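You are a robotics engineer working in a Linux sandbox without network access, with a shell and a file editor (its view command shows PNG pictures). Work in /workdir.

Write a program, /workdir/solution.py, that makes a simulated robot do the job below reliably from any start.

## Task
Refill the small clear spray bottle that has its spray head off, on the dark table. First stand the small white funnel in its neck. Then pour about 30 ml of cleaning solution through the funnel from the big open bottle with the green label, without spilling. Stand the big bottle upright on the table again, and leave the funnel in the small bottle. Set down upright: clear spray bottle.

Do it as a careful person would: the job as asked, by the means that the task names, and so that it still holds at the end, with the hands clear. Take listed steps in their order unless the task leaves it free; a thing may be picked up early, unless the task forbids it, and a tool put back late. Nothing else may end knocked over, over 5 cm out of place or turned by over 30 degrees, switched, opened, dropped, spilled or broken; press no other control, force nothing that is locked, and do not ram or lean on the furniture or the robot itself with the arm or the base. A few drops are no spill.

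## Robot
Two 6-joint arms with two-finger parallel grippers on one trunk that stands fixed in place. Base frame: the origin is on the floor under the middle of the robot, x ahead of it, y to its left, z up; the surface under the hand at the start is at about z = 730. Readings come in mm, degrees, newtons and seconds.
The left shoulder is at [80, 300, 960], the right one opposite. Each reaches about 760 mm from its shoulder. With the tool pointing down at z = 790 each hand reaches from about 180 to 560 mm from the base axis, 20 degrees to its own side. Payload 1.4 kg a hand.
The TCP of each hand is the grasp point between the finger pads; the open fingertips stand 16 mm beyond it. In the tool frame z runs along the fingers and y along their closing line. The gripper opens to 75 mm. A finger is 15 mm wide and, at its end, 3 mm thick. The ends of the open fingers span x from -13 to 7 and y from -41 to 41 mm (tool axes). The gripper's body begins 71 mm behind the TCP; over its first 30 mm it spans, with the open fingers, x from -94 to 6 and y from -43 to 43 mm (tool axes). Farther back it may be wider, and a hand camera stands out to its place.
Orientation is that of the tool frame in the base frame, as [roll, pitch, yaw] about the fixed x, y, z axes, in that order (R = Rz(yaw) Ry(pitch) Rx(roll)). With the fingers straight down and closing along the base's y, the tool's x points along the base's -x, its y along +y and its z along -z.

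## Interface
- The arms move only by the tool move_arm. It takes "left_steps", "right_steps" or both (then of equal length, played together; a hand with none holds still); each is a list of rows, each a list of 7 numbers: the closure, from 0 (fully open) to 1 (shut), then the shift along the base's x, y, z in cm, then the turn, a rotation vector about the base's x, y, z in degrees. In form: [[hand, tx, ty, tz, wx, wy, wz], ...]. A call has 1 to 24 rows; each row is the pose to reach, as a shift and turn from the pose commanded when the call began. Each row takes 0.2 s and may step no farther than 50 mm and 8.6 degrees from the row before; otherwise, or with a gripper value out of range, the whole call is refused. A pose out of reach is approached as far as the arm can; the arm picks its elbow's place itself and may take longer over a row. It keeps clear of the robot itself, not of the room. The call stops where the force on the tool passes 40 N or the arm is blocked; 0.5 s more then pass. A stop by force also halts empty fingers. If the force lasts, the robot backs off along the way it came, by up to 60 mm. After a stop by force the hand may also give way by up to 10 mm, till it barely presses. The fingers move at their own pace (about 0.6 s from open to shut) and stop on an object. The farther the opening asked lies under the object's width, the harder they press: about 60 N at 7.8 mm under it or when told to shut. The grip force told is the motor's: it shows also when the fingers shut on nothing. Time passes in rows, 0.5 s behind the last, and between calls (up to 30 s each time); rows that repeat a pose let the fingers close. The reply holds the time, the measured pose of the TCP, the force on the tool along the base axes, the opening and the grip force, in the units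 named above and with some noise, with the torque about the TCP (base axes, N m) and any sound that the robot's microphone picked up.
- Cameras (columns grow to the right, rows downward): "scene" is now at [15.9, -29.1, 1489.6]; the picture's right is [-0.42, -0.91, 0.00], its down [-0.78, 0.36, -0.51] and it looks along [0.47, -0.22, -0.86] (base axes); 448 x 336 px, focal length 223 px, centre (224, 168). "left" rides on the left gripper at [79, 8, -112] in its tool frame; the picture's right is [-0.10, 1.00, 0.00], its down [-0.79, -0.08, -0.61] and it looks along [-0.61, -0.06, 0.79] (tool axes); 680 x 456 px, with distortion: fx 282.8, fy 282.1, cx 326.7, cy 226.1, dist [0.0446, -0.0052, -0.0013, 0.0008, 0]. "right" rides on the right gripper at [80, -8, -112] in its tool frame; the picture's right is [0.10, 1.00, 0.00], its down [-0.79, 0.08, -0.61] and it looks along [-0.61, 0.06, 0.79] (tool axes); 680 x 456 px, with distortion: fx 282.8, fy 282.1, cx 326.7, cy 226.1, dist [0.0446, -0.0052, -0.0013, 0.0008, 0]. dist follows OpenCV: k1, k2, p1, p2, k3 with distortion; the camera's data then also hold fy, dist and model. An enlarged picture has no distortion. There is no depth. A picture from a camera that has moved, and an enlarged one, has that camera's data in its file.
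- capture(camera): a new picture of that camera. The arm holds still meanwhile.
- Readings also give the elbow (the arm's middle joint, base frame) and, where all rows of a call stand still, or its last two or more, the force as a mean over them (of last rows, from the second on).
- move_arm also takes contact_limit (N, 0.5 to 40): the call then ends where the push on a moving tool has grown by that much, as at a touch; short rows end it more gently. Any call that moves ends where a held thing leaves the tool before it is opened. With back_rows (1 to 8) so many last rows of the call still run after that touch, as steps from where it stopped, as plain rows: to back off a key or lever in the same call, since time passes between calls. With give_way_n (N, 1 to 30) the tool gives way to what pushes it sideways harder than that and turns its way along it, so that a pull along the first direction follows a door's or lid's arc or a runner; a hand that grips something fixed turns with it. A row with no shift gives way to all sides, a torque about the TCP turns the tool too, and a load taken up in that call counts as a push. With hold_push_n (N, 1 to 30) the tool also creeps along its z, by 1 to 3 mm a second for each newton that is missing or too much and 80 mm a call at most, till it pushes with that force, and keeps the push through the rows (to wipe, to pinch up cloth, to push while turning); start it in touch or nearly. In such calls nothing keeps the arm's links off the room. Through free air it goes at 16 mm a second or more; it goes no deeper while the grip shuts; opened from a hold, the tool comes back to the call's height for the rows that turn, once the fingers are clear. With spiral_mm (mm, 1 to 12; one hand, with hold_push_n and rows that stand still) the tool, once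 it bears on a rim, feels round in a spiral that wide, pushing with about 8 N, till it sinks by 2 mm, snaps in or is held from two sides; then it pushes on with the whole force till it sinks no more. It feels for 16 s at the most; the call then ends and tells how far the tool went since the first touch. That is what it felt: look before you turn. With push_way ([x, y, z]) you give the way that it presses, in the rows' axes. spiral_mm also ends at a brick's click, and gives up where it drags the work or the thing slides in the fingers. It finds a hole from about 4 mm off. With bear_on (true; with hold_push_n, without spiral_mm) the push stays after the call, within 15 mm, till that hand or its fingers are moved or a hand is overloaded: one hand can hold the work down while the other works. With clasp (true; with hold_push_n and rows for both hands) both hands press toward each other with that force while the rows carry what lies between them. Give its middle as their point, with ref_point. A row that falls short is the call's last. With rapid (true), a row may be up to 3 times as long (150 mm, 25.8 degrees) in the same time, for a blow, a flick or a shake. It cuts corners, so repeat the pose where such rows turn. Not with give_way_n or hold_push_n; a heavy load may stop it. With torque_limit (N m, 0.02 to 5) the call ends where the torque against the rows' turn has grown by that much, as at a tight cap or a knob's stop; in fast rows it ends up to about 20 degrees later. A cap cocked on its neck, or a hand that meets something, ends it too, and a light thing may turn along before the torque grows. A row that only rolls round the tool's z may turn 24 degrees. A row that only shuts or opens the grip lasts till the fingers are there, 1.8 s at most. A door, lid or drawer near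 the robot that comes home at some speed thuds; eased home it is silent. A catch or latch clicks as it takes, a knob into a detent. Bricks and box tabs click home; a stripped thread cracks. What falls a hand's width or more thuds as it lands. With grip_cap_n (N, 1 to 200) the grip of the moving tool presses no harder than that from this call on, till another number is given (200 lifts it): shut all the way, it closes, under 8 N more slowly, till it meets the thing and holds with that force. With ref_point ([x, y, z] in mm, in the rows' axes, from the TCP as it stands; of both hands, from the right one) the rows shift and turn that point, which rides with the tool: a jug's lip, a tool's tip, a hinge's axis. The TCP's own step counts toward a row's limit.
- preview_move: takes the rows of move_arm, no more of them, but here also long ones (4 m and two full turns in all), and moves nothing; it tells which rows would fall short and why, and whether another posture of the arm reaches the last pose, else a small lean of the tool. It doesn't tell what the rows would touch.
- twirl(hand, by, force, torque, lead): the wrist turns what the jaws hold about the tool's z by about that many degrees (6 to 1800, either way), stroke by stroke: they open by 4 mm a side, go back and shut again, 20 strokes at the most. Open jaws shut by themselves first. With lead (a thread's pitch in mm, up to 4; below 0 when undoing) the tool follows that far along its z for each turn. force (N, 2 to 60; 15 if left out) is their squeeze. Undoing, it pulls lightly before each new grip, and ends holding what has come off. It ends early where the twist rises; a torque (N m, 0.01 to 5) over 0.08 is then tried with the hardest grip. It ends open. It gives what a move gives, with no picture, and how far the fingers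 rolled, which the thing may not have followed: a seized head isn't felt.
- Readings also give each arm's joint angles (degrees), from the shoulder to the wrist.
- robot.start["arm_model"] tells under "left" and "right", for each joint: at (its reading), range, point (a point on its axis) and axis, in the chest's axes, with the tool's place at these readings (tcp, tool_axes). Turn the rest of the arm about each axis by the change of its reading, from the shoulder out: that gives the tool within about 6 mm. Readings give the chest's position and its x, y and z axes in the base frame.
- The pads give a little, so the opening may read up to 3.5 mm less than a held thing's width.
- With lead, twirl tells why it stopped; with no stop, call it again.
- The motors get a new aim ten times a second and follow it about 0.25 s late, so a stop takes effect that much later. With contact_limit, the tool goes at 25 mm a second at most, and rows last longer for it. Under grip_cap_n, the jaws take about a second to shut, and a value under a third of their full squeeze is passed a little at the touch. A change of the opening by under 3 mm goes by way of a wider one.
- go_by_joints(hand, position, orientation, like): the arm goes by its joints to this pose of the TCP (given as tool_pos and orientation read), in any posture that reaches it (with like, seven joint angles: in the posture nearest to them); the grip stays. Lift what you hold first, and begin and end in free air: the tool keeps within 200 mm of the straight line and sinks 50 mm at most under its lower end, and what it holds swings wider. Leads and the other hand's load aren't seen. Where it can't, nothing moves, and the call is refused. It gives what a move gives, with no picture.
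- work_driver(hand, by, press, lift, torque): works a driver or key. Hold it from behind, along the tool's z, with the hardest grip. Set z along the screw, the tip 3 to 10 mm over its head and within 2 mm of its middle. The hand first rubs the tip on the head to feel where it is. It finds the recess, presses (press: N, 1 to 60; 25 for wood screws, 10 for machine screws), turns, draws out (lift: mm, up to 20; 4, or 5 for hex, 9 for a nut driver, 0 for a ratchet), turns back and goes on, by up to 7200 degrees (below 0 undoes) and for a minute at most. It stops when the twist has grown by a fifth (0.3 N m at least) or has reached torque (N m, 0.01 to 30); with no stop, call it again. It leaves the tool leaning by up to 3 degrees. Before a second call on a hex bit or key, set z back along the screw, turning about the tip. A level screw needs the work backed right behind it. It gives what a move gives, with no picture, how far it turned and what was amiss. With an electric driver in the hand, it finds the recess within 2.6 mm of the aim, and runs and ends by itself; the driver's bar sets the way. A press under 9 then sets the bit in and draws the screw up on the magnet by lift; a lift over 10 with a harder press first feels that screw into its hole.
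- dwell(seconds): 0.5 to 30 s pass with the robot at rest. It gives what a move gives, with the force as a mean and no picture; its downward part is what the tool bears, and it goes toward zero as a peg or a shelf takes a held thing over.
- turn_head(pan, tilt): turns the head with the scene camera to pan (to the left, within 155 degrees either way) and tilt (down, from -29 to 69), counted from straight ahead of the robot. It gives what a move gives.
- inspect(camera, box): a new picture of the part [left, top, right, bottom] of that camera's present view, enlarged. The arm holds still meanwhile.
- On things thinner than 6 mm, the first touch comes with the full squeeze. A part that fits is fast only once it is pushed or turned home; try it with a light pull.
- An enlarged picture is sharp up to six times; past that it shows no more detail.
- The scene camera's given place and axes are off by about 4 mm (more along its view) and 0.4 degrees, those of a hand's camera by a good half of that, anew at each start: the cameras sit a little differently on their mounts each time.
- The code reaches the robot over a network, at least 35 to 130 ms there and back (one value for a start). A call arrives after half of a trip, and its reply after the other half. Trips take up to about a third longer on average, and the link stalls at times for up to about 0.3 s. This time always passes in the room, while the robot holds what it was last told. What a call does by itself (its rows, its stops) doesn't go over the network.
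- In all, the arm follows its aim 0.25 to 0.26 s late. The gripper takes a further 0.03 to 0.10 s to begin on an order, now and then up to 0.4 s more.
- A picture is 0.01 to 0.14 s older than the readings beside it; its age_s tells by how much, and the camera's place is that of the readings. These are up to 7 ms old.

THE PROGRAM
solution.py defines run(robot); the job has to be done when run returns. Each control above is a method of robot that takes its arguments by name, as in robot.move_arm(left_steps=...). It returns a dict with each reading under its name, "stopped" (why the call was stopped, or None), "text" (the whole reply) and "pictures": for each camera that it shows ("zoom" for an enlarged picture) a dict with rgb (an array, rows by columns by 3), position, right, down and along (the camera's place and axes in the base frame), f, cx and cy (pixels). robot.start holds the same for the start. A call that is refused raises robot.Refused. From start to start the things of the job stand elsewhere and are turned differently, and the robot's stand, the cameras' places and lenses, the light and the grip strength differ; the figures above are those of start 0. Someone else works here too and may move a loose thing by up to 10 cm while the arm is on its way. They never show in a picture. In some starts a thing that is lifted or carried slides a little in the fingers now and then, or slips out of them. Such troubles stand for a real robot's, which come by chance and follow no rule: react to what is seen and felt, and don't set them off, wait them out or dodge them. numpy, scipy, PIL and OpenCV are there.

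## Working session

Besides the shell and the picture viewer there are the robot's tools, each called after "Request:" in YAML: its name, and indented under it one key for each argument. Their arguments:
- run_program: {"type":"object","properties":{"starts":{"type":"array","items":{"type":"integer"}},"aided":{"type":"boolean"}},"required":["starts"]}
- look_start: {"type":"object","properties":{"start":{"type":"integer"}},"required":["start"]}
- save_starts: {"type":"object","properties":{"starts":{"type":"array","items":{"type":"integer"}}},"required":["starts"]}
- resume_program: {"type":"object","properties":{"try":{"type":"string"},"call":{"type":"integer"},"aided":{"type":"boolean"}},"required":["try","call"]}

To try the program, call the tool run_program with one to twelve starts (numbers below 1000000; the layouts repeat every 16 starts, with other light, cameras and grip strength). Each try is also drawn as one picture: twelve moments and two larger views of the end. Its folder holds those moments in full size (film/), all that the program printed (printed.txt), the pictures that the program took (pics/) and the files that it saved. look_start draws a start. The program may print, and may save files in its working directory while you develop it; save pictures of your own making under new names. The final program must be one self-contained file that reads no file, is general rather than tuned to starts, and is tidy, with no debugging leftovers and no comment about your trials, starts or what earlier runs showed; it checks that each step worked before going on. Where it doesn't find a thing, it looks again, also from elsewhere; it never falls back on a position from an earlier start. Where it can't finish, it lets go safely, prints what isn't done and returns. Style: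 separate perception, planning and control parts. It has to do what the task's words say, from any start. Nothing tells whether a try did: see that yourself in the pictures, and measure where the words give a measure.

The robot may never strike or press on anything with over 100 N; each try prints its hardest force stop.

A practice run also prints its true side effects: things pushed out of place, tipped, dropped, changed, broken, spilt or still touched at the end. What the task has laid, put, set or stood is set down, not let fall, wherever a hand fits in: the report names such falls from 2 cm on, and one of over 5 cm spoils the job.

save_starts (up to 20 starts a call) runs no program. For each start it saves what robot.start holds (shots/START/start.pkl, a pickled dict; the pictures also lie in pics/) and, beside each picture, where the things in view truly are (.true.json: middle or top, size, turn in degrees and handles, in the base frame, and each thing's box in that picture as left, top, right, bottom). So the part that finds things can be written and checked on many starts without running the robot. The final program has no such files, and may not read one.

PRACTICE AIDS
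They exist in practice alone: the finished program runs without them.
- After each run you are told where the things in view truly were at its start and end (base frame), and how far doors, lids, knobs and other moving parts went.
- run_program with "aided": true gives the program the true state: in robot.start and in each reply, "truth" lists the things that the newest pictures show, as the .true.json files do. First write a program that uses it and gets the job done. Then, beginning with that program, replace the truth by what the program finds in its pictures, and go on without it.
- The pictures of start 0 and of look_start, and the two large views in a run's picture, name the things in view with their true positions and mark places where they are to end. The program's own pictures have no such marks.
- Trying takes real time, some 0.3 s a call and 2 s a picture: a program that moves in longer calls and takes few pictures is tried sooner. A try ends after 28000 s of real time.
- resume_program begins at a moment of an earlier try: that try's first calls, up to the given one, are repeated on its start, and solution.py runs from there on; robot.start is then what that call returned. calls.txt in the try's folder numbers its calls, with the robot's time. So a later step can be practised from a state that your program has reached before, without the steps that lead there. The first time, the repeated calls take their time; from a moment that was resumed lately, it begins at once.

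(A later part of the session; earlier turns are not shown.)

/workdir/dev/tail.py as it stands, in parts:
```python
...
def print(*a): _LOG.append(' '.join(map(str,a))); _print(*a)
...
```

```bash
cd /workdir && cat src/f_ctl.py; cat src/a_head.py
```

```text
# ======================================================================================
# Control
# ======================================================================================

class Trouble(Exception):
    """A step didn't work out."""
    attempts = 1  # how many of the job's attempts it uses up


class Slip(Trouble):
    """A held thing has slid in the fingers or left them, which is no fault of the place where it happened."""


class Impasse(Trouble):
    """No way on can be seen, and trying again is unlikely to find one."""
    attempts = 4


# How far each joint's command has to lead before friction lets the joint move,
# and how far the joint gives to a torque (degrees to the newton metre).
FRICTION_LEAD = np.array([0.19, 0.48, 0.38, 0.30, 0.24, 0.21])
COMPLIANCE = np.array([0.8, 0.8, 0.8, 7.3, 7.3, 7.3])
SWINGS = (-50, -30, -14, 14, 30, 50)  # by which a held thing may have turned between the pads


class Camera:
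    """Takes enlarged pictures of a place; frame() tells where the camera is."""

    def __init__(self, rig, name):
        picture = rig.robot.start["pictures"][name]
        self.rig, self.name, self.lens = rig, name, View(picture)
        self.bend = picture.get("dist", [0.0])[0]

    def frame(self):
        return self.lens.frame

    def pixels(self, points):
        local = self.frame().into(points)
        flat = local[:, :2] / np.maximum(local[:, 2:], 1.0)
        return self.lens.centre + self.lens.f * flat * (1 + self.bend * np.minimum(np.sum(flat ** 2, 1, keepdims=True), 3))

    def picture(self, box):
        box = [int(round(edge)) for edge in box]
        return self.placed(View(self.rig.robot.inspect(camera=self.name, box=box)["pictures"]["zoom"]))

    def zoom(self, points=None, margin=0.0):
        """A picture of some points and a margin round them, or of the whole view."""
        size = np.array(self.lens.size, float)
        middle, half = size / 2, size / 2
        if points is not None:
            pixels = self.pixels(points)
            low, high = np.clip(pixels.min(0), 0, size), np.clip(pixels.max(0), 0, size)
            margin *= self.lens.f / max(self.frame().into(points.mean(0))[2], 60)
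            half = size * np.clip(((high - low + 2 * margin) / size).max(), 1 / 6, 1) / 2
            middle = np.clip((low + high) / 2, half, size - half)
        return self.rig.masked(self.picture((*(middle - half), *(middle + half))), self.name)

    def panorama(self, points, overview):
        """One large picture of some points, joined from pictures enlarged four times."""
        size = np.array(self.lens.size)
        tile, pixels = size // 4, np.clip(self.pixels(points), 0, size)
        counts = np.clip(np.ceil(np.ptp(pixels, axis=0) / tile), 1, 4).astype(int)
        corner = np.clip((pixels.min(0) + pixels.max(0) - counts * tile) // 2, 0, size - counts * tile)
        corners = [[corner + tile * (column, row) for column in range(counts[0])] for row in range(counts[1])]
        tiles = [[self.picture((*low, *(low + tile))) for low in row] for row in corners]
        return self.rig.masked(joined(tiles, overview), self.name)

    def sight(self, shape, guess, reach, others=()):
        """Where a thing is that should be within reach of a guess; others are (shape, place) of what may hide it."""
        for _ in range(2):
            view = self.zoom(shape.surface(guess), 0.8 * reach + 3)
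            hide_nearer(view, others, guess)
            sighting = locate(view, shape, guess, reach)
            if sighting.good or (reach <= 10 and sighting.will_do(shape)):
                return sighting.place
            reach += 20
        raise Trouble(f"the {shape.name} isn't where it was")

    def placed(self, view):
        self.lens.frame = view.frame
        return view


class HandCamera(Camera):
    def __init__(self, rig, hand):
        super().__init__(rig, hand.side)
        self.hand, self.calibrated = hand, False
        self.mount = Pose(hand.pose.into(self.lens.frame.p), hand.pose.R.T @ self.lens.frame.R)

    def frame(self):
        return Pose(self.hand.pose.out(self.mount.p), self.hand.pose.R @ self.mount.R)

    def placed(self, view):
        view.frame = self.frame()
        return view

    def calibrate(self):
        """Corrects the camera's place on the hand by where it sees the fingertips."""
        tips = Fingertips(self.hand.pose, self.hand.opening)
        view = self.zoom(tips.points, 12)
        view.hidden[:] = 0
        sighting = fit(view, tips, search(view, tips, tips.place, 7)[0], tips.place, 2.0, 0.001, loose=1.5)
        if sighting.match > 0.6:
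            self.mount = self.mount.shifted((tips.place.foot - sighting.place.foot) @ self.hand.pose.R)
            self.calibrated = True


@dataclass
class Load:
    """A held thing: its place in the tool's frame, its width between the pads and its weight in N.

    It goes back to its origin by the poses of way_back, the last first, and by the posture above.
    """
    shape: Shape
    held: Place
    width: float
    origin: Place
    above: np.ndarray
    way_back: tuple = ()
    weight: float = 0.0
    uses: int = 0  # how often a step has been begun with this grip


class Hand:
    """One arm and its gripper. Commands lead each joint by its friction and by its sag under a load."""

    def __init__(self, rig, side):
        self.rig, self.side = rig, side
        self.arm = Arm(rig.robot.start, side)
        self.read(rig.robot.start)
        self.aim, self.command = self.pose, self.joints
        self.leads = np.array([-FRICTION_LEAD, FRICTION_LEAD])
        self.closure = 0.0
        self.load = None
        self.camera = HandCamera(rig, self)

    def read(self, reply):
        self.pose = Pose(np.array(reply[f"{self.side}_tool_pos"], float),
                         Rotation.from_euler("xyz", reply[f"{self.side}_orientation"], degrees=True).as_matrix())
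        rounded = np.array(reply[f"{self.side}_joint angles"], float)[JOINTS]
        self.joints = self.arm.solve([self.pose], rounded)[0][0]
        self.opening = float(reply[f"{self.side}_opening"])
        self.grip_force = float(reply[f"{self.side}_grip_force"])
        self.force = np.array(reply[f"{self.side}_wrist_force"], float)

    def send(self, poses, closures=None, **options):
        """Plays one row for each pose. Where the robot won't go on, the hand goes back a little the way it came."""
        if not poses[0].near(self.aim, 45, 8):
            self.send([self.aim.toward(poses[0], part) for part in np.linspace(0, 1, 13)[1:]])
        way = [self.aim, *poses]
        reply = self.rows(poses, closures or [self.closure] * len(poses), **options)
        if reply["stopped"]:
            raise (Slip if "left the tool" in str(reply["stopped"]) else Trouble)(str(reply["stopped"]))
        if "out of reach" in reply["text"]:
            self.rows([next((pose for pose in way if pose.near(self.pose, 40, 7)), self.pose)], [self.closure])
            self.command = self.joints
            raise Trouble(f"the {self.side} arm can't go on")

    def rows(self, poses, closures, **options):
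        rows = [[float(value) for value in (closure, *(pose.p - self.aim.p) / 10, *turn_vector(pose.R @ self.aim.R.T))]
                for pose, closure in zip(poses, closures)]
        reply = self.rig.take(self.rig.robot.move_arm(**{f"{self.side}_steps": rows}, **options))
        self.aim, self.closure = poses[-1], closures[-1]
        if reply["stopped"] or "out of reach" in reply["text"]:
            self.aim, self.command = self.pose, self.joints
        return reply

    def sag(self, path):
        """How far the held thing's weight bends each joint in some postures."""
        if self.load is None:
            return np.zeros_like(path)
        p, R, pivots, axes = self.arm.chain(path)
        lever = (p + R @ self.load.held.at(0.35 * self.load.shape.height))[:, None] - pivots
        return COMPLIANCE * np.sum(np.cross(lever / 1000, -self.load.weight * UP) * axes, -1)

    def play(self, path, learn=True):
        """One call through a few postures. With learn, the leads are corrected by how it ended."""
        start, anchor, way, commands = self.joints, self.joints, np.zeros(6), [self.command]
        for joints, sag in zip(path, self.sag(path)):
            moving = np.abs(joints - anchor) > 0.06
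            way, anchor = np.where(moving, np.sign(joints - anchor), way), np.where(moving, joints, anchor)
            led = np.clip(anchor + np.where(way > 0, self.leads[1], self.leads[0]) - sag, *(self.arm.limits + [0.3, -0.3]).T)
            commands.append(np.where(way != 0, led, commands[-1]))
        self.send(self.arm.poses(commands[1:]))
        self.command, lag = commands[-1], anchor - self.joints
        if np.abs(lag).max() > 5:
            raise Trouble(f"the {self.side} arm lags behind")
        if learn:
            concerned = np.array([way < 0, way > 0]) | (np.abs(anchor - start) > 3)
            self.leads += np.where(concerned & (np.abs(lag) > 0.08), np.clip(0.6 * lag, -1.0, 1.0), 0)

    def follow(self, path, speed=150.0, learn=True):
        """Goes along a path of joint angles, easing in and out; speed is the hand's, in mm/s."""
        path = np.vstack([self.joints, path])
        p, R = self.arm.chain(path)[:2]
        steps = np.maximum(np.linalg.norm(np.diff(p, axis=0), axis=1),
                           6 * np.linalg.norm(turn_vector(R[1:] @ R[:-1].transpose(0, 2, 1)), axis=1))
        bends = np.abs(np.diff(path, axis=0)).max(1) * np.interp(self.arm.slack(path[1:]), (10, 40), (8, 2.5))
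        run = np.r_[0, np.cumsum(np.maximum(steps, bends) + 1e-6)]
        rows = run[-1] / (0.2 * min(speed, 170))
        calls = int(rows / 18) + 1
        count = min(int(np.ceil(1.2 * rows / calls)) + 1, 24)
        pace = np.minimum(np.minimum(np.arange(count) + 1, count - np.arange(count) - 0.5), 3.0)
        for call in range(calls):
            marks = (call + np.cumsum(pace) / pace.sum()) * run[-1] / calls
            self.play(np.array([np.interp(marks, run, column) for column in path.T]).T, learn)

    def go(self, pose, speed=60.0, learn=True):
        """Goes straight to a pose, or nearly to one that is just out of reach."""
        path = straight(self.arm, [self.pose, self.arm.within_reach(pose, self.joints)], self.joints)
        if path is None:
            raise Trouble(f"the {self.side} arm can't reach {np.round(pose.p)}")
        self.follow(path[1:], speed, learn)

    def creep(self, shift):
        """Goes on by a few millimetres. A joint that keeps its way keeps its lead, so the hand doesn't jerk."""
        step = self.arm.solve([self.pose.shifted(shift)], self.joints)[0][0] - self.joints
        onward = step * (self.command - self.joints - self.leads.mean(0)) > 0
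        turned_back = self.joints + step + 0.8 * np.where(step > 0, self.leads[1], self.leads[0])
        command = np.where(onward, self.command + step, np.where(np.abs(step) > 0.04, turned_back, self.command))
        self.send(self.arm.poses(np.linspace(self.command, command, 4)[1:]))
        self.command = command

    def set_opening(self, opening, rows=2, force=None):
        closures = np.linspace(self.closure, np.clip(1 - opening / FULL_OPENING, 0, 1), rows + 1)[1:]
        options = {} if force is None else {"grip_cap_n": force}
        self.send([self.aim] * rows, list(closures), **options)

    def open_round(self, width):
        if abs(self.opening - opening_round(width)) > 3:
            self.set_opening(opening_round(width), 5)

    def load_place(self):
        return self.load.held.out_of(self.pose)

    def holds(self):
        return self.load is not None and self.opening > self.load.width - 8

    def check_load(self, view=None, strict=True):
        """Looks how the held thing lies in the fingers now. Returns its place. Unless strict, it need only be felt."""
        shape, guess = self.load.shape, self.load_place()
        view = view or self.camera.zoom(shape.surface(guess), 10)
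        sightings = [fit_held(view, shape, guess, 4, 6, loose) for loose in (2.5, 8.0, 1.0)]
        if max(sighting.match for sighting in sightings) < 0.65:
            swung = [self.load.held.out_of(self.pose.turned(angle * self.pose.R[:, 1], self.pose.p)) for angle in SWINGS]
            sightings += [fit_held(view, shape, place, 6, 8, 8.0) for place in swung]
        sighting = likeliest_hold(sightings, guess, self.pose.p)
        if not self.holds() or (strict and not sighting.will_do(shape)):
            raise Trouble(f"the {shape.name} isn't in the fingers as it should be")
        if sighting.will_do(shape):
            self.load.held = sighting.place.into(self.pose)
        elif shape is BIG:
            self.load.held = by_label(view, guess).into(self.pose)
        return self.load_place()

    def notice_slide(self):
        """Whether the held thing's top has clearly moved in the fingers. Only then is its new place taken."""
        held, top = self.load.held, self.load.shape.height
        self.check_load(strict=False)
        if np.linalg.norm(self.load.held.at(top) - held.at(top)) < 6.0:
            self.load.held = held
        return self.load.held is not held

    def drift(self, pose, vertical):
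        """How far things will seem to shift on the way to a pose, as the hand leans by as much as the vertical seems to."""
        way = pose.p - self.pose.p
        return turn(turn_between(vertical, UP)) @ way - way

    def pose_for(self, place):
        """The tool's pose that brings the held thing to a place."""
        now = self.load_place()
        return self.pose.turned(turn_between(now.axis, place.axis), now.foot).shifted(place.foot - now.foot)


class Rig:
    """The robot: two hands and the head's camera."""

    def __init__(self, robot):
        self.robot, self.time = robot, 0.0
        self.hands = {side: Hand(self, side) for side in ("left", "right")}
        self.head = Camera(self, "scene")

    def take(self, reply):
        for hand in self.hands.values():
            hand.read(reply)
        self.time = float(reply["t"])
        return reply

    def wait(self, seconds):
        self.take(self.robot.dwell(seconds=seconds))

    def other(self, hand):
        return self.hands[OTHER[hand.side]]

    def turn_head(self, pan, tilt):
        self.take(self.robot.turn_head(pan=float(pan), tilt=float(tilt)))
        return self.head.zoom()

    def masked(self, view, camera):
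        """Marks what the robot itself hides in a view."""
        view.hide(np.array([[x, y, z] for x, y, z in np.stack(np.meshgrid(*np.transpose(BEAM)), -1).reshape(-1, 3)]))
        for hand in self.hands.values():
            margin = 1.5 if camera == hand.side else 6.0
            for hull in finger_hulls(hand.opening):
                view.hide(hand.pose.out(hull), margin)
            if camera != hand.side:
                centres, radii = hand.arm.balls(hand.joints, hand_balls(hand.opening))
                view.hide_balls(centres[0][radii > 11.9], radii[radii > 11.9] + margin)
        return view
"""Stand the funnel in the open spray bottle and pour 30 ml of solution through it.

Units are millimetres and degrees; places are in the robot's base frame.
The file has four parts: perception, planning, control and the job itself.
"""
from contextlib import suppress
from dataclasses import dataclass, replace
from itertools import chain

import cv2
import numpy as np
from scipy import ndimage
from scipy.spatial import cKDTree
from scipy.spatial.transform import Rotation

TABLE_Z = 730.0
UP = np.array([0.0, 0.0, 1.0])


def unit(v):
    v = np.asarray(v, float)
    return v / np.maximum(np.linalg.norm(v, axis=-1, keepdims=True), 1e-9)


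def turn(vector):
    """Rotation matrix of a rotation vector."""
    return Rotation.from_rotvec(np.asarray(vector, float), degrees=True).as_matrix()


def turn_vector(matrix):
    return Rotation.from_matrix(matrix).as_rotvec(degrees=True)


def turn_between(a, b):
    """Rotation vector of the shortest turn that takes direction a to direction b."""
    return unit(np.cross(a, b)) * angle_between(a, b)


def angle_between(a, b):
    return float(np.degrees(np.arctan2(np.linalg.norm(np.cross(a, b)), np.dot(a, b))))


def heading(yaw):
    return np.array([np.cos(np.radians(yaw)), np.sin(np.radians(yaw)), 0.0])


def yaw_of(v):
    return float(np.degrees(np.arctan2(v[1], v[0])))


def across(axis):
    """Two unit vectors square to an axis and to each other."""
    first = unit(np.cross(axis, np.eye(3)[np.argmin(np.abs(axis))]))
    return first, np.cross(axis, first)


@dataclass
class Pose:
    """A rigid frame: its origin and its axes (columns)."""
    p: np.ndarray
    R: np.ndarray

    def out(self, local):
        return np.asarray(local, float) @ self.R.T + self.p

    def into(self, point):
        return (np.asarray(point, float) - self.p) @ self.R

    def shifted(self, shift):
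        return Pose(self.p + shift, self.R)

    def turned(self, vector, about):
        R = turn(vector)
        return Pose(about + R @ (self.p - about), R @ self.R)

    def near(self, other, distance, angle):
        return np.linalg.norm(self.p - other.p) < distance and np.linalg.norm(turn_vector(self.R @ other.R.T)) < angle

    def toward(self, other, part):
        return Pose(self.p + part * (other.p - self.p), turn(part * turn_vector(other.R @ self.R.T)) @ self.R)


@dataclass
class Place:
    """Where a round thing is: the middle of its foot and the way of its axis."""
    foot: np.ndarray
    axis: np.ndarray

    def at(self, height):
        return self.foot + height * self.axis

    @property
    def upright(self):
        return self.axis[2] > 0.9

    @property
    def upturned(self):
        return self.axis[2] < -0.7

    def out_of(self, frame):
        return Place(frame.out(self.foot), frame.R @ self.axis)

    def into(self, frame):
        return Place(frame.into(self.foot), self.axis @ frame.R)


def standing(xy):
    return Place(np.array([xy[0], xy[1], TABLE_Z]), UP)


def tool_axes(yaw, pitch):
    """Axes of a tool that heads along yaw and points down by pitch, its fingers level."""
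    return turn([0, 0, yaw]) @ turn([0, pitch - 90, 0]) @ np.diag([-1.0, 1.0, -1.0])
```

```bash
cd /workdir && python3 - <<'E'
import glob,cv2,numpy as np,json
fs=sorted(glob.glob('runs/056_start238/pics/*.png'))
print([f.split('/')[-1][:-9] for f in fs][-60:])
E
cat dev/mont.py; cat dev/t51.py
```

```text
['138', '139', '140', '141', '145', '147', '150', '152', '154', '156', '159', '164', '168', '169', '171', '172', '174', '175', '178', '179', '180', '182', '183', '186', '187', '189', '190', '192', '193', '195', '196', '198', '199', '201', '202', '204', '205', '207', '208', '211', '212', '214', '215', '217', '218', '220', '221', '223', '224', '228', '231', '235', '237', '249', '250', '251', '252', '253', '254', '255']
import sys,cv2,numpy as np
# usage: mont.py out cols width files...
out,cols,w=sys.argv[1],int(sys.argv[2]),int(sys.argv[3]); fs=sys.argv[4:]
ims=[]
for f in fs:
    i=cv2.imread(f); h=int(w*0.75); s=min(w/i.shape[1],h/i.shape[0])
    i=cv2.resize(i,None,fx=s,fy=s,interpolation=cv2.INTER_AREA if s<1 else cv2.INTER_CUBIC)
    c=np.zeros((h,w,3),np.uint8); c[:min(h,i.shape[0]),:min(w,i.shape[1])]=i[:h,:w]
    p=f.split('/'); cv2.putText(c,(p[1][:14]+' ' if len(p)>2 else '')+p[-1][:-4],(3,12),0,0.42,(0,255,255),1); ims.append(c)
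while len(ims)%cols: ims.append(np.zeros_like(ims[0]))
cv2.imwrite(out,np.vstack([np.hstack(ims[i:i+cols]) for i in range(0,len(ims),cols)]))
exec(open('/workdir/dev/vis.py').read())
ims=[]
for run in sys.argv[2:]:
    L=loadlog(run); d=glob.glob('/workdir/runs/%03d_start%s'%(int(run.split(':')[0]),run.split(':')[1]))[0]
    ls=[l.split() for l in open(d+'/log.txt') if ' level ' in l]
    k=next(i for i,l in enumerate(ls) if float(l[5])>3)
    for l in (ls[k-2:]+[ls[-1]]*9)[:int(sys.argv[1])]:
        v=getview(L,int(l[3][1:])-1); v.hidden[:]=0; im=draw(v,[],1.5)[::-1,::-1]; w=im.shape[1]
        im=np.ascontiguousarray(im[:,w//5:-w//5]); cv2.putText(im,'%s L%s %s'%(run,l[5],l[-1]),(3,20),0,0.7,(0,255,255),2); ims.append(im)
mont(ims,int(sys.argv[1]),300)
```

```bash
cd /workdir && P=runs/056_start238/pics; python3 dev/mont.py /tmp/m.png 5 380 $(ls $P/*.png | awk -F/ '{n=substr($NF,1,3)+0; if(n>=164 && n<=228) print}'); grep -n "class Pour" -A60 src/e_plan.py
```

```text
318:class Pour:
319-    """The way that the bottle tips, and by how much that differs from the heading of the hand on it."""
320-    yaw: float
321-    skew: float
322-
323-    TILTS = (55, 65, 74, 80, 88)
324-    HEIGHTS = (80, 57, 44, 37, 31)  # of the lip over the funnel's rim
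325-    BEYOND = (-20, -5, 5, 6.5, 6)  # of the lip past the funnel's middle, as the first thin stream curls back under the lip
326-
327-    def pose(self, held, rim, tilt, shift=(0, 0, 0)):
328-        """The tool's pose for a tilt; rim is the funnel's upright frame, shift is (onward, left, up)."""
329-        in_tool = held_axes(held) @ turn(self.skew * UP)
330-        way = rim.R @ turn(self.yaw * UP)
331-        R = way @ turn([0, tilt, 0]) @ in_tool.T
332-        lip = np.array([np.interp(tilt, self.TILTS, self.BEYOND), 0, np.interp(tilt, self.TILTS, self.HEIGHTS)])
333-        return Pose(rim.p + way @ (lip + shift) - R @ (held.at(BIG.height) + LIP_RADIUS * in_tool[:, 0]), R)
334-
335-    def peek(self, held, rim):
336-        """A pose near the pour from which the hand's camera sees past the bottle to the funnel."""
337-        return self.pose(held, rim, 60, (32, 1.3 * self.skew - 112 * np.sign(self.skew), 20))
338-
339-    def entry(self, held, rim):
340-        """The poses from the peek on to a tilt at which nothing runs out yet."""
341-        return [self.pose(held, rim, 64, (0, 0, 25)), self.pose(held, rim, 70)]
342-
343-    def course(self, held, rim):
344-        return [self.peek(held, rim)] + self.entry(held, rim) + [self.pose(held, rim, tilt) for tilt in (78, 87)]
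345-
346-
347-def plan_pours(space, eye, held):
348-    ready = space.scene.place_of(READY)
349-    rim = upright_frame(ready, READY.height)
350-    pours = [Pour(yaw, skew) for skew in (-45, -37, -28, -15, 15, 28, 37, 45) for yaw in YAWS]
351-    return ranked(space, pours, [pour.course(held, rim) for pour in pours], lambda pour: (
352-        0.5 * sight_gap(space.scene.without(READY), pour.peek(held, rim).out(eye), ready, (10, 60)) - 0.1 * abs(abs(pour.skew) - 30)))
353-
354-
355-def plan_lookout(space, eye, load):
356-    """Poses from which the free hand's camera sees the liquid rise; load holds the big bottle's balls."""
357-    scene, ready = space.scene, space.scene.place_of(READY)
358-    middle = ready.at(40)
359-    views = [(yaw, dip, distance, over) for yaw in YAWS for dip in (20, 28, 36) for distance in (270, 340, 420, 520) for over in (20, 32)]
360-    eyes = np.array([middle - distance * tool_axes(yaw, dip)[:, 2] for yaw, dip, distance, _ in views])
361-    lines = np.linspace(eyes[:, None], [ready.at(height) for height in (5, 40, 75)], 24)
362-    free = gap_to_balls(np.vstack([load, space.other_arm]), lines).min((0, 2)) - 22
363-    near = np.linalg.norm(eyes - space.arm.base, axis=1) < 720
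364-    options = [(looking_pose(eye, middle, yaw, dip, distance, over), 0.5 * min(gap, 12) - 0.02 * distance - 0.4 * dip - 0.1 * over)
365-               for (yaw, dip, distance, over), gap, in_reach in zip(views, free, near) if in_reach and gap > 0]
366-    space = replace(space, hand=space.hand + [0, 0, 0, 10])
367-    choices = ranked(space, options, [[option[0]] for option in options],
368-                     lambda option: option[1] + 15 + sight_gap(scene.without(READY), option[0].out(eye), ready, (10, 50)))
369-    return [choice for choice in choices if space.gap(choice.posture[None])[0] > 18]
370-
371-
372-def carrying(space, held):
373-    return replace(space, scene=space.scene.without(BIG), hand=hand_balls(2 * BIG.radius), held=thing_balls(BIG, held), target=READY)
374-
375-
376-def plan_filling(spaces, eyes):
377-    """(side, pick, pour, the other hand's lookout) with a clear way between them, or None."""
378-    plans = []
```

View /tmp/m.png

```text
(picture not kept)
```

```bash
cd /workdir && python3 - <<'E'
import cv2,numpy as np
P='runs/056_start238/pics/'
ims=[]
for n in (205,208,212,215,218,221):
    im=cv2.imread(P+f'{n}_zoom.png')[::-1,::-1]
    im=im[:,150:600]; im=cv2.resize(np.clip(im*1.4,0,255).astype('u1'),None,fx=1.4,fy=1.4,interpolation=cv2.INTER_CUBIC)
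    cv2.putText(im,str(n),(3,630),0,0.8,(0,255,255),2); ims.append(im)
cv2.imwrite('/tmp/m.png',np.vstack([np.hstack(ims[:3]),np.hstack(ims[3:])]))
E
sed -n 1,140p src/b_fit.py
```

```text
# ======================================================================================
# Perception
# ======================================================================================

class View:
    """An enlarged (and so undistorted) picture with its camera."""

    def __init__(self, picture):
        self.rgb = np.asarray(picture["rgb"], np.float32)
        self.size = self.rgb.shape[1::-1]
        axes = np.array([picture["right"], picture["down"], picture["along"]], float).T
        self.frame = Pose(np.array(picture["position"], float), Rotation.from_matrix(axes).as_matrix())
        self.f = float(picture["f"])
        self.centre = np.array([picture["cx"], picture["cy"]], float) - 0.5
        self.hidden = np.zeros(self.rgb.shape[:2], np.uint8)
        self._tones = {}

    def project(self, points):
        local = self.frame.into(points)
        return self.centre + self.f * local[..., :2] / np.maximum(local[..., 2:], 1.0)

    def ray(self, pixels):
        flat = (np.asarray(pixels, float) - self.centre) / self.f
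        return unit(np.concatenate([flat, np.ones_like(flat[..., :1])], -1) @ self.frame.R.T)

    def on_level(self, pixels, z):
        ray = self.ray(pixels)
        return self.frame.p + ray * ((z - self.frame.p[2]) / np.minimum(ray[..., 2:], -1e-3))

    def scale(self, point):
        """Pixels to the millimetre at a point."""
        return self.f / max(self.frame.into(point)[2], 1.0)

    def hide(self, points, margin=0.0):
        """Marks the hull of some points as covered by something else."""
        local = self.frame.into(points)
        points = points[local[:, 2] > 15]
        if len(points) > 2:
            hull = cv2.convexHull(np.clip(self.project(points), -2e4, 2e4).astype(np.int32))
            cv2.fillConvexPoly(self.hidden, hull, 1)
            width = int(2 * margin * self.scale(points.mean(0)))
            if width > 0:
                cv2.polylines(self.hidden, [hull], True, 1, width)

    def hide_balls(self, centres, radii):
        for centre, radius in zip(centres, radii):
            way = centre - self.frame.p
            if self.frame.into(centre)[2] > radius + 15:
                self.hide(circle(centre, unit(way), radius, 16))

    def sees(self, pixels, border=2):
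        inside = np.all((pixels >= border) & (pixels <= np.array(self.size) - 1 - border), -1)
        return inside & (sample(self.hidden, pixels, cv2.INTER_NEAREST) == 0)

    def tones(self, blur):
        """Log brightness and the green-to-red tint, in which the table is lowest."""
        if blur not in self._tones:
            logs = np.log(cv2.GaussianBlur(self.rgb, (0, 0), blur) + 12)
            self._tones[blur] = np.dstack([logs @ np.float32([0.25, 0.65, 0.1]), logs[..., 1] - logs[..., 0]])
        return self._tones[blur]


def joined(tiles, overview):
    """One view from rows of views that lie edge to edge, each brought to the overview's exposure."""
    def exposed(tile):
        low, high = np.round(overview.project(tile.frame.p + tile.ray([(0, 0), tile.size]) * 1000)).astype(int).clip(0)
        return tile.rgb * np.median(overview.rgb[low[1]:high[1], low[0]:high[0]] + 1, (0, 1)) / np.median(tile.rgb + 1, (0, 1))

    view = tiles[0][0]
    view.rgb = np.vstack([np.hstack([exposed(tile) for tile in row]) for row in tiles]).astype(np.float32)
    view.size, view.hidden = view.rgb.shape[1::-1], np.zeros(view.rgb.shape[:2], np.uint8)
    return view


def sample(image, pixels, method=cv2.INTER_LINEAR):
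    """Values of an image at an array of pixel places."""
    flat = np.asarray(pixels, np.float32).reshape(-1, 2)
    padded = np.pad(flat, ((0, 1024 - len(flat) % 1024), (0, 0))).reshape(-1, 1024, 2)
    values = cv2.remap(image, padded, None, method, borderMode=cv2.BORDER_REPLICATE)
    return values.reshape(-1, *image.shape[2:])[:len(flat)].reshape(np.shape(pixels)[:-1] + image.shape[2:])


def circle(centre, axis, radius, count):
    first, second = across(axis)
    angles = np.linspace(0, 2 * np.pi, count, endpoint=False)[:, None]
    return centre + radius * (np.cos(angles) * first + np.sin(angles) * second)


def bottle_profile(radius, heel, shoulder, neck_radius, neck_foot):
    """(radius, height) along a bottle's body: round heel, straight wall, round shoulder."""
    angles = np.radians(np.linspace(0, 90, 9))
    foot = np.c_[radius - heel + heel * np.sin(angles), heel - heel * np.cos(angles)][::2]
    top = np.c_[neck_radius + (radius - neck_radius) * np.cos(angles), shoulder + (neck_foot - shoulder) * np.sin(angles)]
    return np.vstack([foot, top])


class Shape:
    """A round thing as convex parts from its foot up; seen from above, a part hides those below it.

    A part is a profile of (radius, height) and the rings that show on it from above.
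    A ring with a radius below zero is lighter outside than inside. Edges below the lowest height are left out.
    """

    def __init__(self, name, *parts, lowest=-1.0):
        self.name, self.lowest = name, lowest
        self.parts = [(np.array(profile, float), rings) for profile, rings in parts]
        self.profile = np.vstack([profile for profile, _ in self.parts])
        self.radius, self.height = self.profile.max(0)

    def width(self, height):
        return 2 * np.interp(height, self.profile[:, 1], self.profile[:, 0])

    def surface(self, place, profile=None, count=12):
        profile = self.profile if profile is None else np.asarray(profile, float)
        spokes = circle(0, place.axis, 1, count)
        return (place.foot + profile[:, None, :1] * spokes + profile[:, None, 1:] * place.axis).reshape(-1, 3)

    def loop(self, view, place, profile):
        """The closed border of a convex piece in a view, as points and as pixels."""
        points = self.surface(place, profile, 72)
        pixels = view.project(points)
        hull = cv2.convexHull(pixels.astype(np.float32), returnPoints=False)[:, 0]
        return points[np.r_[hull, hull[0]]], pixels[np.r_[hull, hull[0]]]

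    def outline(self, view, place, count=160):
        """Points of the edges that the thing shows in a view, with their outward normals there."""
        borders = [self.loop(view, place, profile) for profile, _ in self.parts]
        loops = [(index, None, *border) for index, border in enumerate(borders)]
        loops += [(index, ring, *self.loop(view, place, [ring])) for index, (_, rings) in enumerate(self.parts)
                  for ring in rings if (view.frame.p - place.foot) @ place.axis > ring[1]]
        step = sum(np.linalg.norm(np.diff(loop[3], axis=0), axis=1).sum() for loop in loops) / count
        margin = 0.5 * view.scale(place.foot)
        all_points, all_normals = [], []
        for index, ring, points, pixels in loops:
            sides = np.diff(pixels, axis=0)
            run = np.r_[0, np.cumsum(np.linalg.norm(sides, axis=1))]
            marks = np.arange(0, run[-1], max(step, 1e-3))
            side = np.searchsorted(run[:-1], marks, "right") - 1
```

View /tmp/m.png

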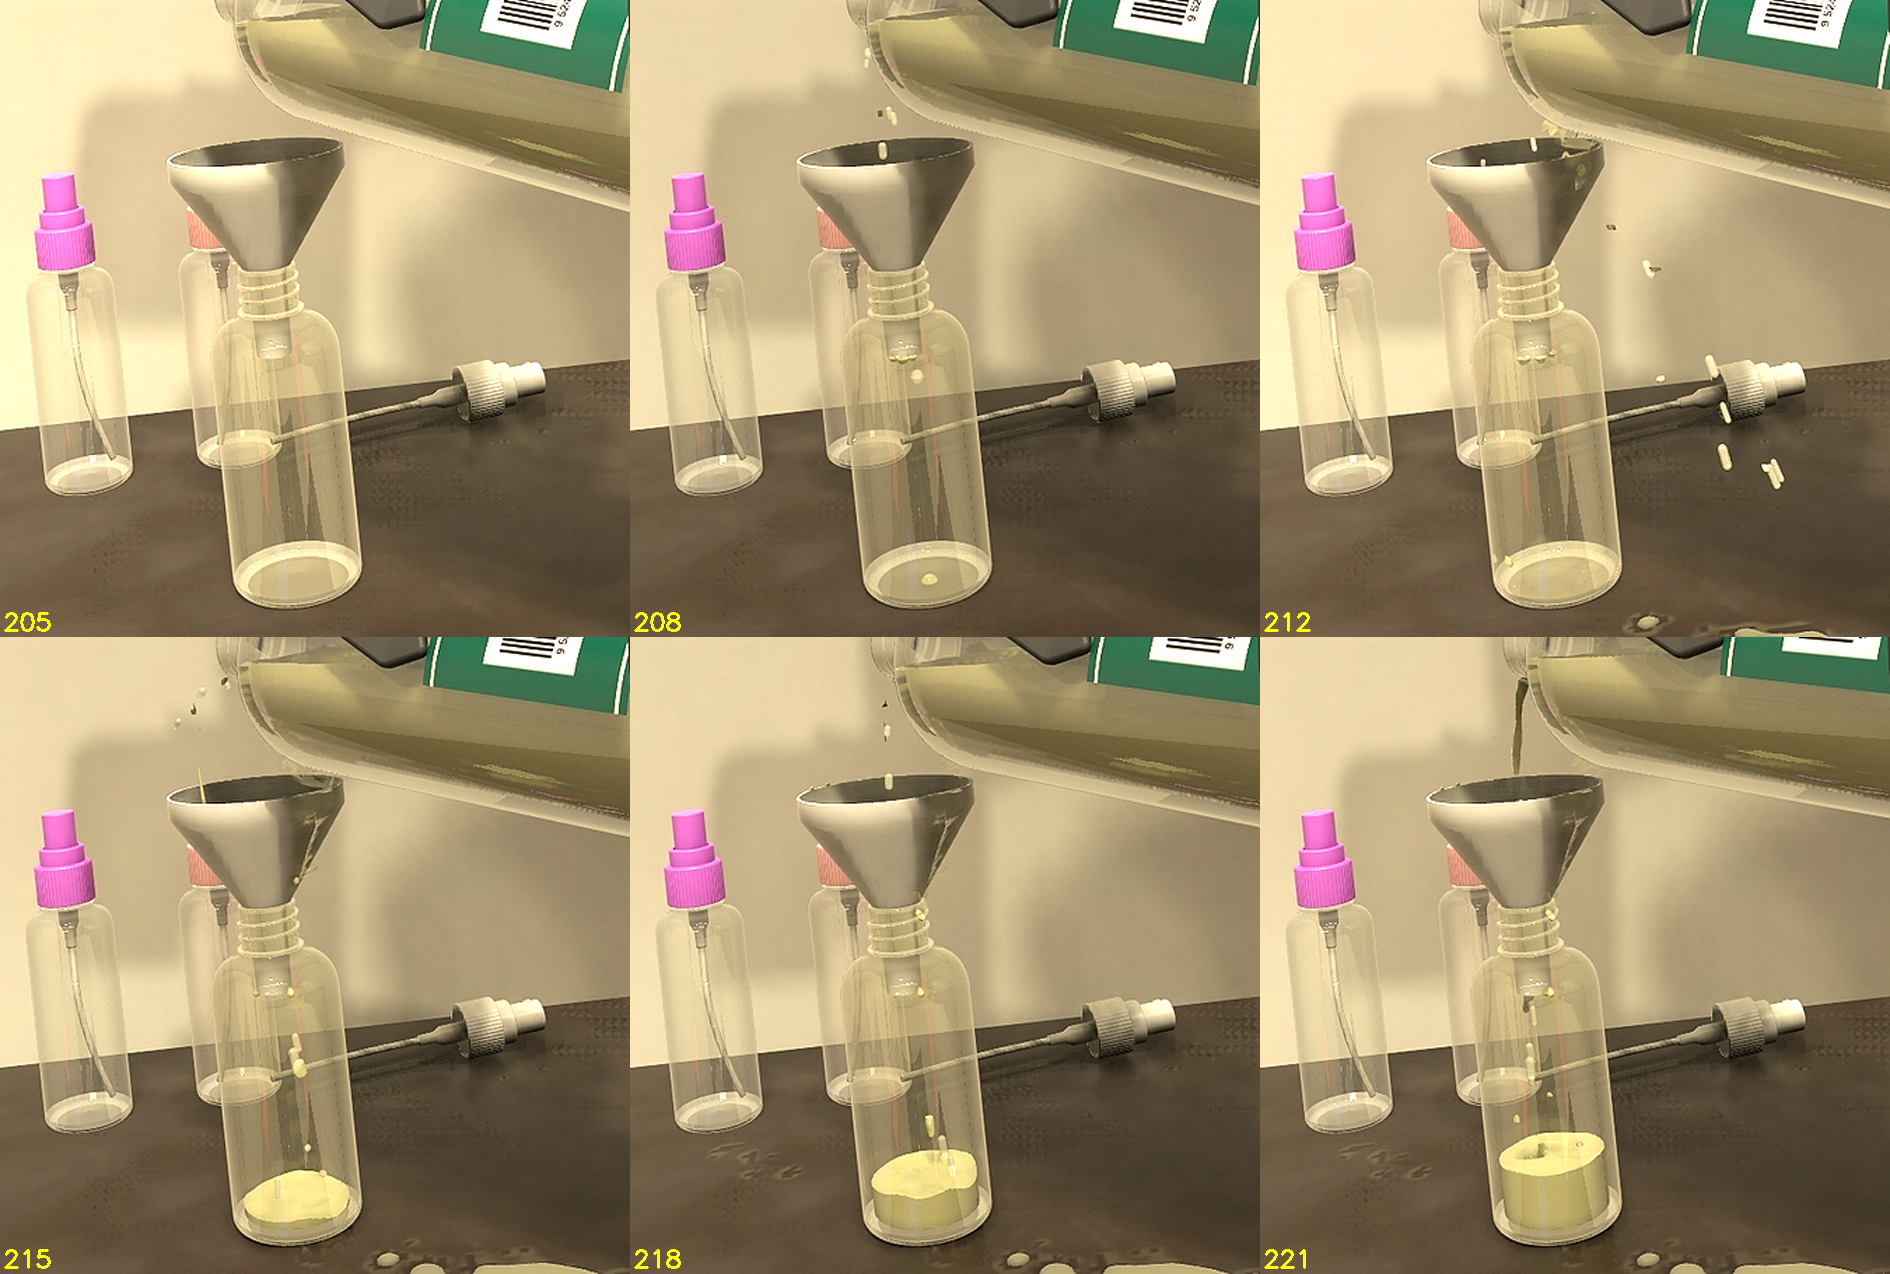

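Request:
run_program:
  starts: [244,245,246,247,248,249,250,251,252,253,254,255]

```text
start 244: the program ran to its end; ended at 180 s after 170 calls; force stops 0; side effects: none; picture: runs/057_start244/film.png
truly, at the start (base frame, mm): small white funnel middle [348.0, -4.0, 760.0], turned 159.0 degrees; white-topped spray bottle middle [494.0, -319.0, 777.0], turned -149.0 degrees; solution bottle middle [787.0, -275.0, 808.0], turned -52.0 degrees; dark table top [600.0, 192.0, 730.0], turned 180.0 degrees; pink spray button middle [533.0, -227.0, 837.0], slid to -0.0 (shut 0.0, open 5.0); white spray button middle [420.0, -278.0, 740.0], slid to -0.0 (shut 0.0, open 5.0); white spray head middle [449.0, -268.0, 740.0], turned -70.0 degrees; pink spray head middle [533.0, -227.0, 805.0], turned -140.0 degrees; blue spray button middle [470.0, 550.0, 837.0], slid to -0.0 (shut 0.0, open 5.0); dip tube of the white head middle [499.0, -254.0, 739.0], turned to 0.1 degrees (shut -32.0, open 32.0); purple spray button middle [589.0, -218.0, 837.0], slid to -0.0 (shut 0.0, open 5.0); pink-topped spray bottle middle [533.0, -227.0, 776.0], turned -140.0 degrees; blue spray head middle [470.0, 550.0, 805.0], turned 0.0 degrees; purple spray head middle [589.0, -218.0, 805.0], turned -30.0 degrees; dip tube of the pink head middle [536.0, -225.0, 756.0], turned to -0.1 degrees (shut -32.0, open 32.0); blue-topped spray bottle middle [470.0, 550.0, 776.0], turned 0.0 degrees
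truly, at the end (base frame, mm): small white funnel middle [494.0, -319.0, 828.0], turned 116.0 degrees; white-topped spray bottle middle [494.0, -319.0, 777.0], turned -149.0 degrees; solution bottle middle [788.0, -277.0, 808.0], turned -51.0 degrees; dark table top [600.0, 192.0, 730.0], turned 180.0 degrees; white spray button middle [420.0, -278.0, 740.0], slid to -0.0 (shut 0.0, open 5.0); pink spray button middle [533.0, -227.0, 837.0], slid to -0.0 (shut 0.0, open 5.0); white spray head middle [449.0, -268.0, 740.0], turned -70.0 degrees; pink spray head middle [533.0, -227.0, 805.0], turned -140.0 degrees; blue spray button middle [470.0, 550.0, 837.0], slid to -0.0 (shut 0.0, open 5.0); blue spray head middle [470.0, 550.0, 805.0], turned 0.0 degrees; dip tube of the white head middle [499.0, -254.0, 739.0], turned to 0.1 degrees (shut -32.0, open 32.0)
truly, parts that move: pink spray button slides from 0 (shut) to 5 (open) mm: -0 at the start, -0 to -0 on the way, -0 at the end; white spray button slides from 0 (shut) to 5 (open) mm: -0 at the start, -0 to -0 on the way, -0 at the end; blue spray button slides from 0 (shut) to 5 (open) mm: -0 at the start, -0 to -0 on the way, -0 at the end; dip tube of the white head turns from -32 (shut) to 32 (open) degrees: 0.1 at the start, 0.1 to 0.1 on the way, 0.1 at the end; purple spray button slides from 0 (shut) to 5 (open) mm: -0 at the start, -0 to -0 on the way, -0 at the end; dip tube of the pink head turns from -32 (shut) to 32 (open) degrees: -0.1 at the start, -0.1 to -0.1 on the way, -0.1 at the end; dip tube of the purple head turns from -32 (shut) to 32 (open) degrees: -0.1 at the start, -0.1 to -0.1 on the way, -0.1 at the end; flip lid of the solution bottle turns from 0 (shut) to 150 (open) degrees: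 -0 at the start, -0 to -0 on the way, -0 at the end
Done: the funnel stands in the spray bottle, which holds about 31 ml.

start 245: the program ran to its end; ended at 186 s after 174 calls; force stops 0; side effects: none; picture: runs/057_start245/film.png
truly, at the start (base frame, mm): small white funnel middle [404.0, -175.0, 760.0], turned 34.0 degrees; white-topped spray bottle middle [468.0, -337.0, 777.0], turned -92.0 degrees; solution bottle middle [686.0, -351.0, 808.0], turned 37.0 degrees; dark table top [600.0, 192.0, 730.0], turned -180.0 degrees; pink spray button middle [452.0, -281.0, 837.0], slid to -0.0 (shut 0.0, open 5.0); pink spray head middle [452.0, -281.0, 805.0], turned -140.0 degrees; white spray button middle [319.0, -286.0, 740.0], slid to -0.0 (shut 0.0, open 5.0); white spray head middle [347.0, -272.0, 740.0], turned 116.0 degrees; purple spray button middle [509.0, -273.0, 837.0], slid to -0.0 (shut 0.0, open 5.0); pink-topped spray bottle middle [452.0, -281.0, 776.0], turned -140.0 degrees; purple spray head middle [509.0, -273.0, 805.0], turned -30.0 degrees; dip tube of the white head middle [393.0, -251.0, 736.0], turned to 0.1 degrees (shut -32.0, open 32.0); dip tube of the pink head middle [455.0, -279.0, 756.0], turned to -0.1 degrees (shut -32.0, open 32.0); blue spray button middle [470.0, 550.0, 837.0], slid to -0.0 (shut 0.0, open 5.0); blue spray head middle [470.0, 550.0, 805.0], turned 0.0 degrees; purple-topped spray bottle middle [509.0, -273.0, 776.0], turned -30.0 degrees
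truly, at the end (base frame, mm): small white funnel middle [468.0, -337.0, 828.0], turned -31.0 degrees; white-topped spray bottle middle [468.0, -337.0, 777.0], turned -93.0 degrees; solution bottle middle [687.0, -351.0, 808.0], turned 33.0 degrees; dark table top [600.0, 192.0, 730.0], turned -180.0 degrees; pink spray button middle [452.0, -281.0, 837.0], slid to -0.0 (shut 0.0, open 5.0); pink spray head middle [452.0, -281.0, 805.0], turned -140.0 degrees; white spray button middle [319.0, -286.0, 740.0], slid to -0.0 (shut 0.0, open 5.0); white spray head middle [347.0, -272.0, 740.0], turned 116.0 degrees; purple spray button middle [509.0, -273.0, 837.0], slid to -0.0 (shut 0.0, open 5.0); purple spray head middle [509.0, -273.0, 805.0], turned -30.0 degrees; dip tube of the white head middle [393.0, -251.0, 736.0], turned to 0.1 degrees (shut -32.0, open 32.0); pink-topped spray bottle middle [452.0, -281.0, 776.0], turned -140.0 degrees; dip tube of the pink head middle [455.0, -279.0, 756.0], turned to -0.1 degrees (shut -32.0, open 32.0); purple-topped spray bottle middle [509.0, -273.0, 776.0], turned -30.0 degrees; blue spray button middle [470.0, 550.0, 837.0], slid to -0.0 (shut 0.0, open 5.0); dip tube of the purple head middle [505.0, -274.0, 756.0], turned to -0.1 degrees (shut -32.0, open 32.0)
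truly, parts that move: pink spray button slides from 0 (shut) to 5 (open) mm: -0 at the start, -0 to -0 on the way, -0 at the end; white spray button slides from 0 (shut) to 5 (open) mm: -0 at the start, -0 to -0 on the way, -0 at the end; purple spray button slides from 0 (shut) to 5 (open) mm: -0 at the start, -0 to -0 on the way, -0 at the end; dip tube of the white head turns from -32 (shut) to 32 (open) degrees: 0.1 at the start, 0.1 to 0.1 on the way, 0.1 at the end; dip tube of the pink head turns from -32 (shut) to 32 (open) degrees: -0.1 at the start, -0.1 to -0.1 on the way, -0.1 at the end; blue spray button slides from 0 (shut) to 5 (open) mm: -0 at the start, -0 to -0 on the way, -0 at the end; dip tube of the purple head turns from -32 (shut) to 32 (open) degrees: -0.1 at the start, -0.1 to -0.1 on the way, -0.1 at the end; flip lid of the solution bottle turns from 0 (shut) to 150 (open) degrees: -0 at the start, -0 to -0 on the way, -0 at the end
Done: the funnel stands in the spray bottle, which holds about 28 ml.

start 246: the program ran to its end; ended at 182 s after 167 calls; force stops 0; side effects: none; picture: runs/057_start246/film.png
truly, at the start (base frame, mm): small white funnel middle [288.0, -67.0, 760.0], turned -94.0 degrees; white-topped spray bottle middle [242.0, -213.0, 777.0], turned -39.0 degrees; solution bottle middle [680.0, -210.0, 808.0], turned -148.0 degrees; dark table top [600.0, 292.0, 730.0], turned -180.0 degrees; pink spray button middle [423.0, -181.0, 837.0], slid to -0.0 (shut 0.0, open 5.0); pink spray head middle [423.0, -181.0, 805.0], turned -140.0 degrees; purple spray button middle [480.0, -173.0, 837.0], slid to -0.0 (shut 0.0, open 5.0); pink-topped spray bottle middle [423.0, -181.0, 776.0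], turned -140.0 degrees; purple spray head middle [480.0, -173.0, 805.0], turned -30.0 degrees; dip tube of the pink head middle [426.0, -179.0, 756.0], turned to -0.1 degrees (shut -32.0, open 32.0); white spray head middle [149.0, -130.0, 740.0], turned -60.0 degrees; white spray button middle [176.0, -115.0, 740.0], slid to -0.0 (shut 0.0, open 5.0); purple-topped spray bottle middle [480.0, -173.0, 776.0], turned -30.0 degrees; dip tube of the purple head middle [476.0, -174.0, 756.0], turned to -0.1 degrees (shut -32.0, open 32.0); blue spray button middle [470.0, 650.0, 837.0], slid to -0.0 (shut 0.0, open 5.0); blue spray head middle [470.0, 650.0, 805.0], turned 0.0 degrees
truly, at the end (base frame, mm): small white funnel middle [242.0, -213.0, 828.0], turned -136.0 degrees; white-topped spray bottle middle [242.0, -213.0, 777.0], turned -39.0 degrees; solution bottle middle [685.0, -208.0, 808.0], turned -157.0 degrees; dark table top [600.0, 292.0, 730.0], turned -180.0 degrees; pink spray button middle [423.0, -181.0, 837.0], slid to -0.0 (shut 0.0, open 5.0); pink spray head middle [423.0, -181.0, 805.0], turned -140.0 degrees; purple spray button middle [480.0, -173.0, 837.0], slid to -0.0 (shut 0.0, open 5.0); purple spray head middle [480.0, -173.0, 805.0], turned -30.0 degrees; pink-topped spray bottle middle [423.0, -181.0, 776.0], turned -140.0 degrees; dip tube of the pink head middle [426.0, -179.0, 756.0], turned to -0.1 degrees (shut -32.0, open 32.0); purple-topped spray bottle middle [480.0, -173.0, 776.0], turned -30.0 degrees; dip tube of the purple head middle [476.0, -174.0, 756.0], turned to -0.1 degrees (shut -32.0, open 32.0)
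truly, parts that move: pink spray button slides from 0 (shut) to 5 (open) mm: -0 at the start, -0 to -0 on the way, -0 at the end; purple spray button slides from 0 (shut) to 5 (open) mm: -0 at the start, -0 to -0 on the way, -0 at the end; dip tube of the pink head turns from -32 (shut) to 32 (open) degrees: -0.1 at the start, -0.1 to -0.1 on the way, -0.1 at the end; white spray button slides from 0 (shut) to 5 (open) mm: -0 at the start, -0 to -0 on the way, -0 at the end; dip tube of the purple head turns from -32 (shut) to 32 (open) degrees: -0.1 at the start, -0.1 to -0.1 on the way, -0.1 at the end; blue spray button slides from 0 (shut) to 5 (open) mm: -0 at the start, -0 to -0 on the way, -0 at the end; flip lid of the solution bottle turns from 0 (shut) to 150 (open) degrees: -0 at the start, -0 to -0 on the way, -0 at the end
Done: the funnel stands in the spray bottle, which holds about 31 ml.

start 247: the program ran to its end; ended at 207 s after 209 calls; force stops 0; side effects: none; picture: runs/057_start247/film.png
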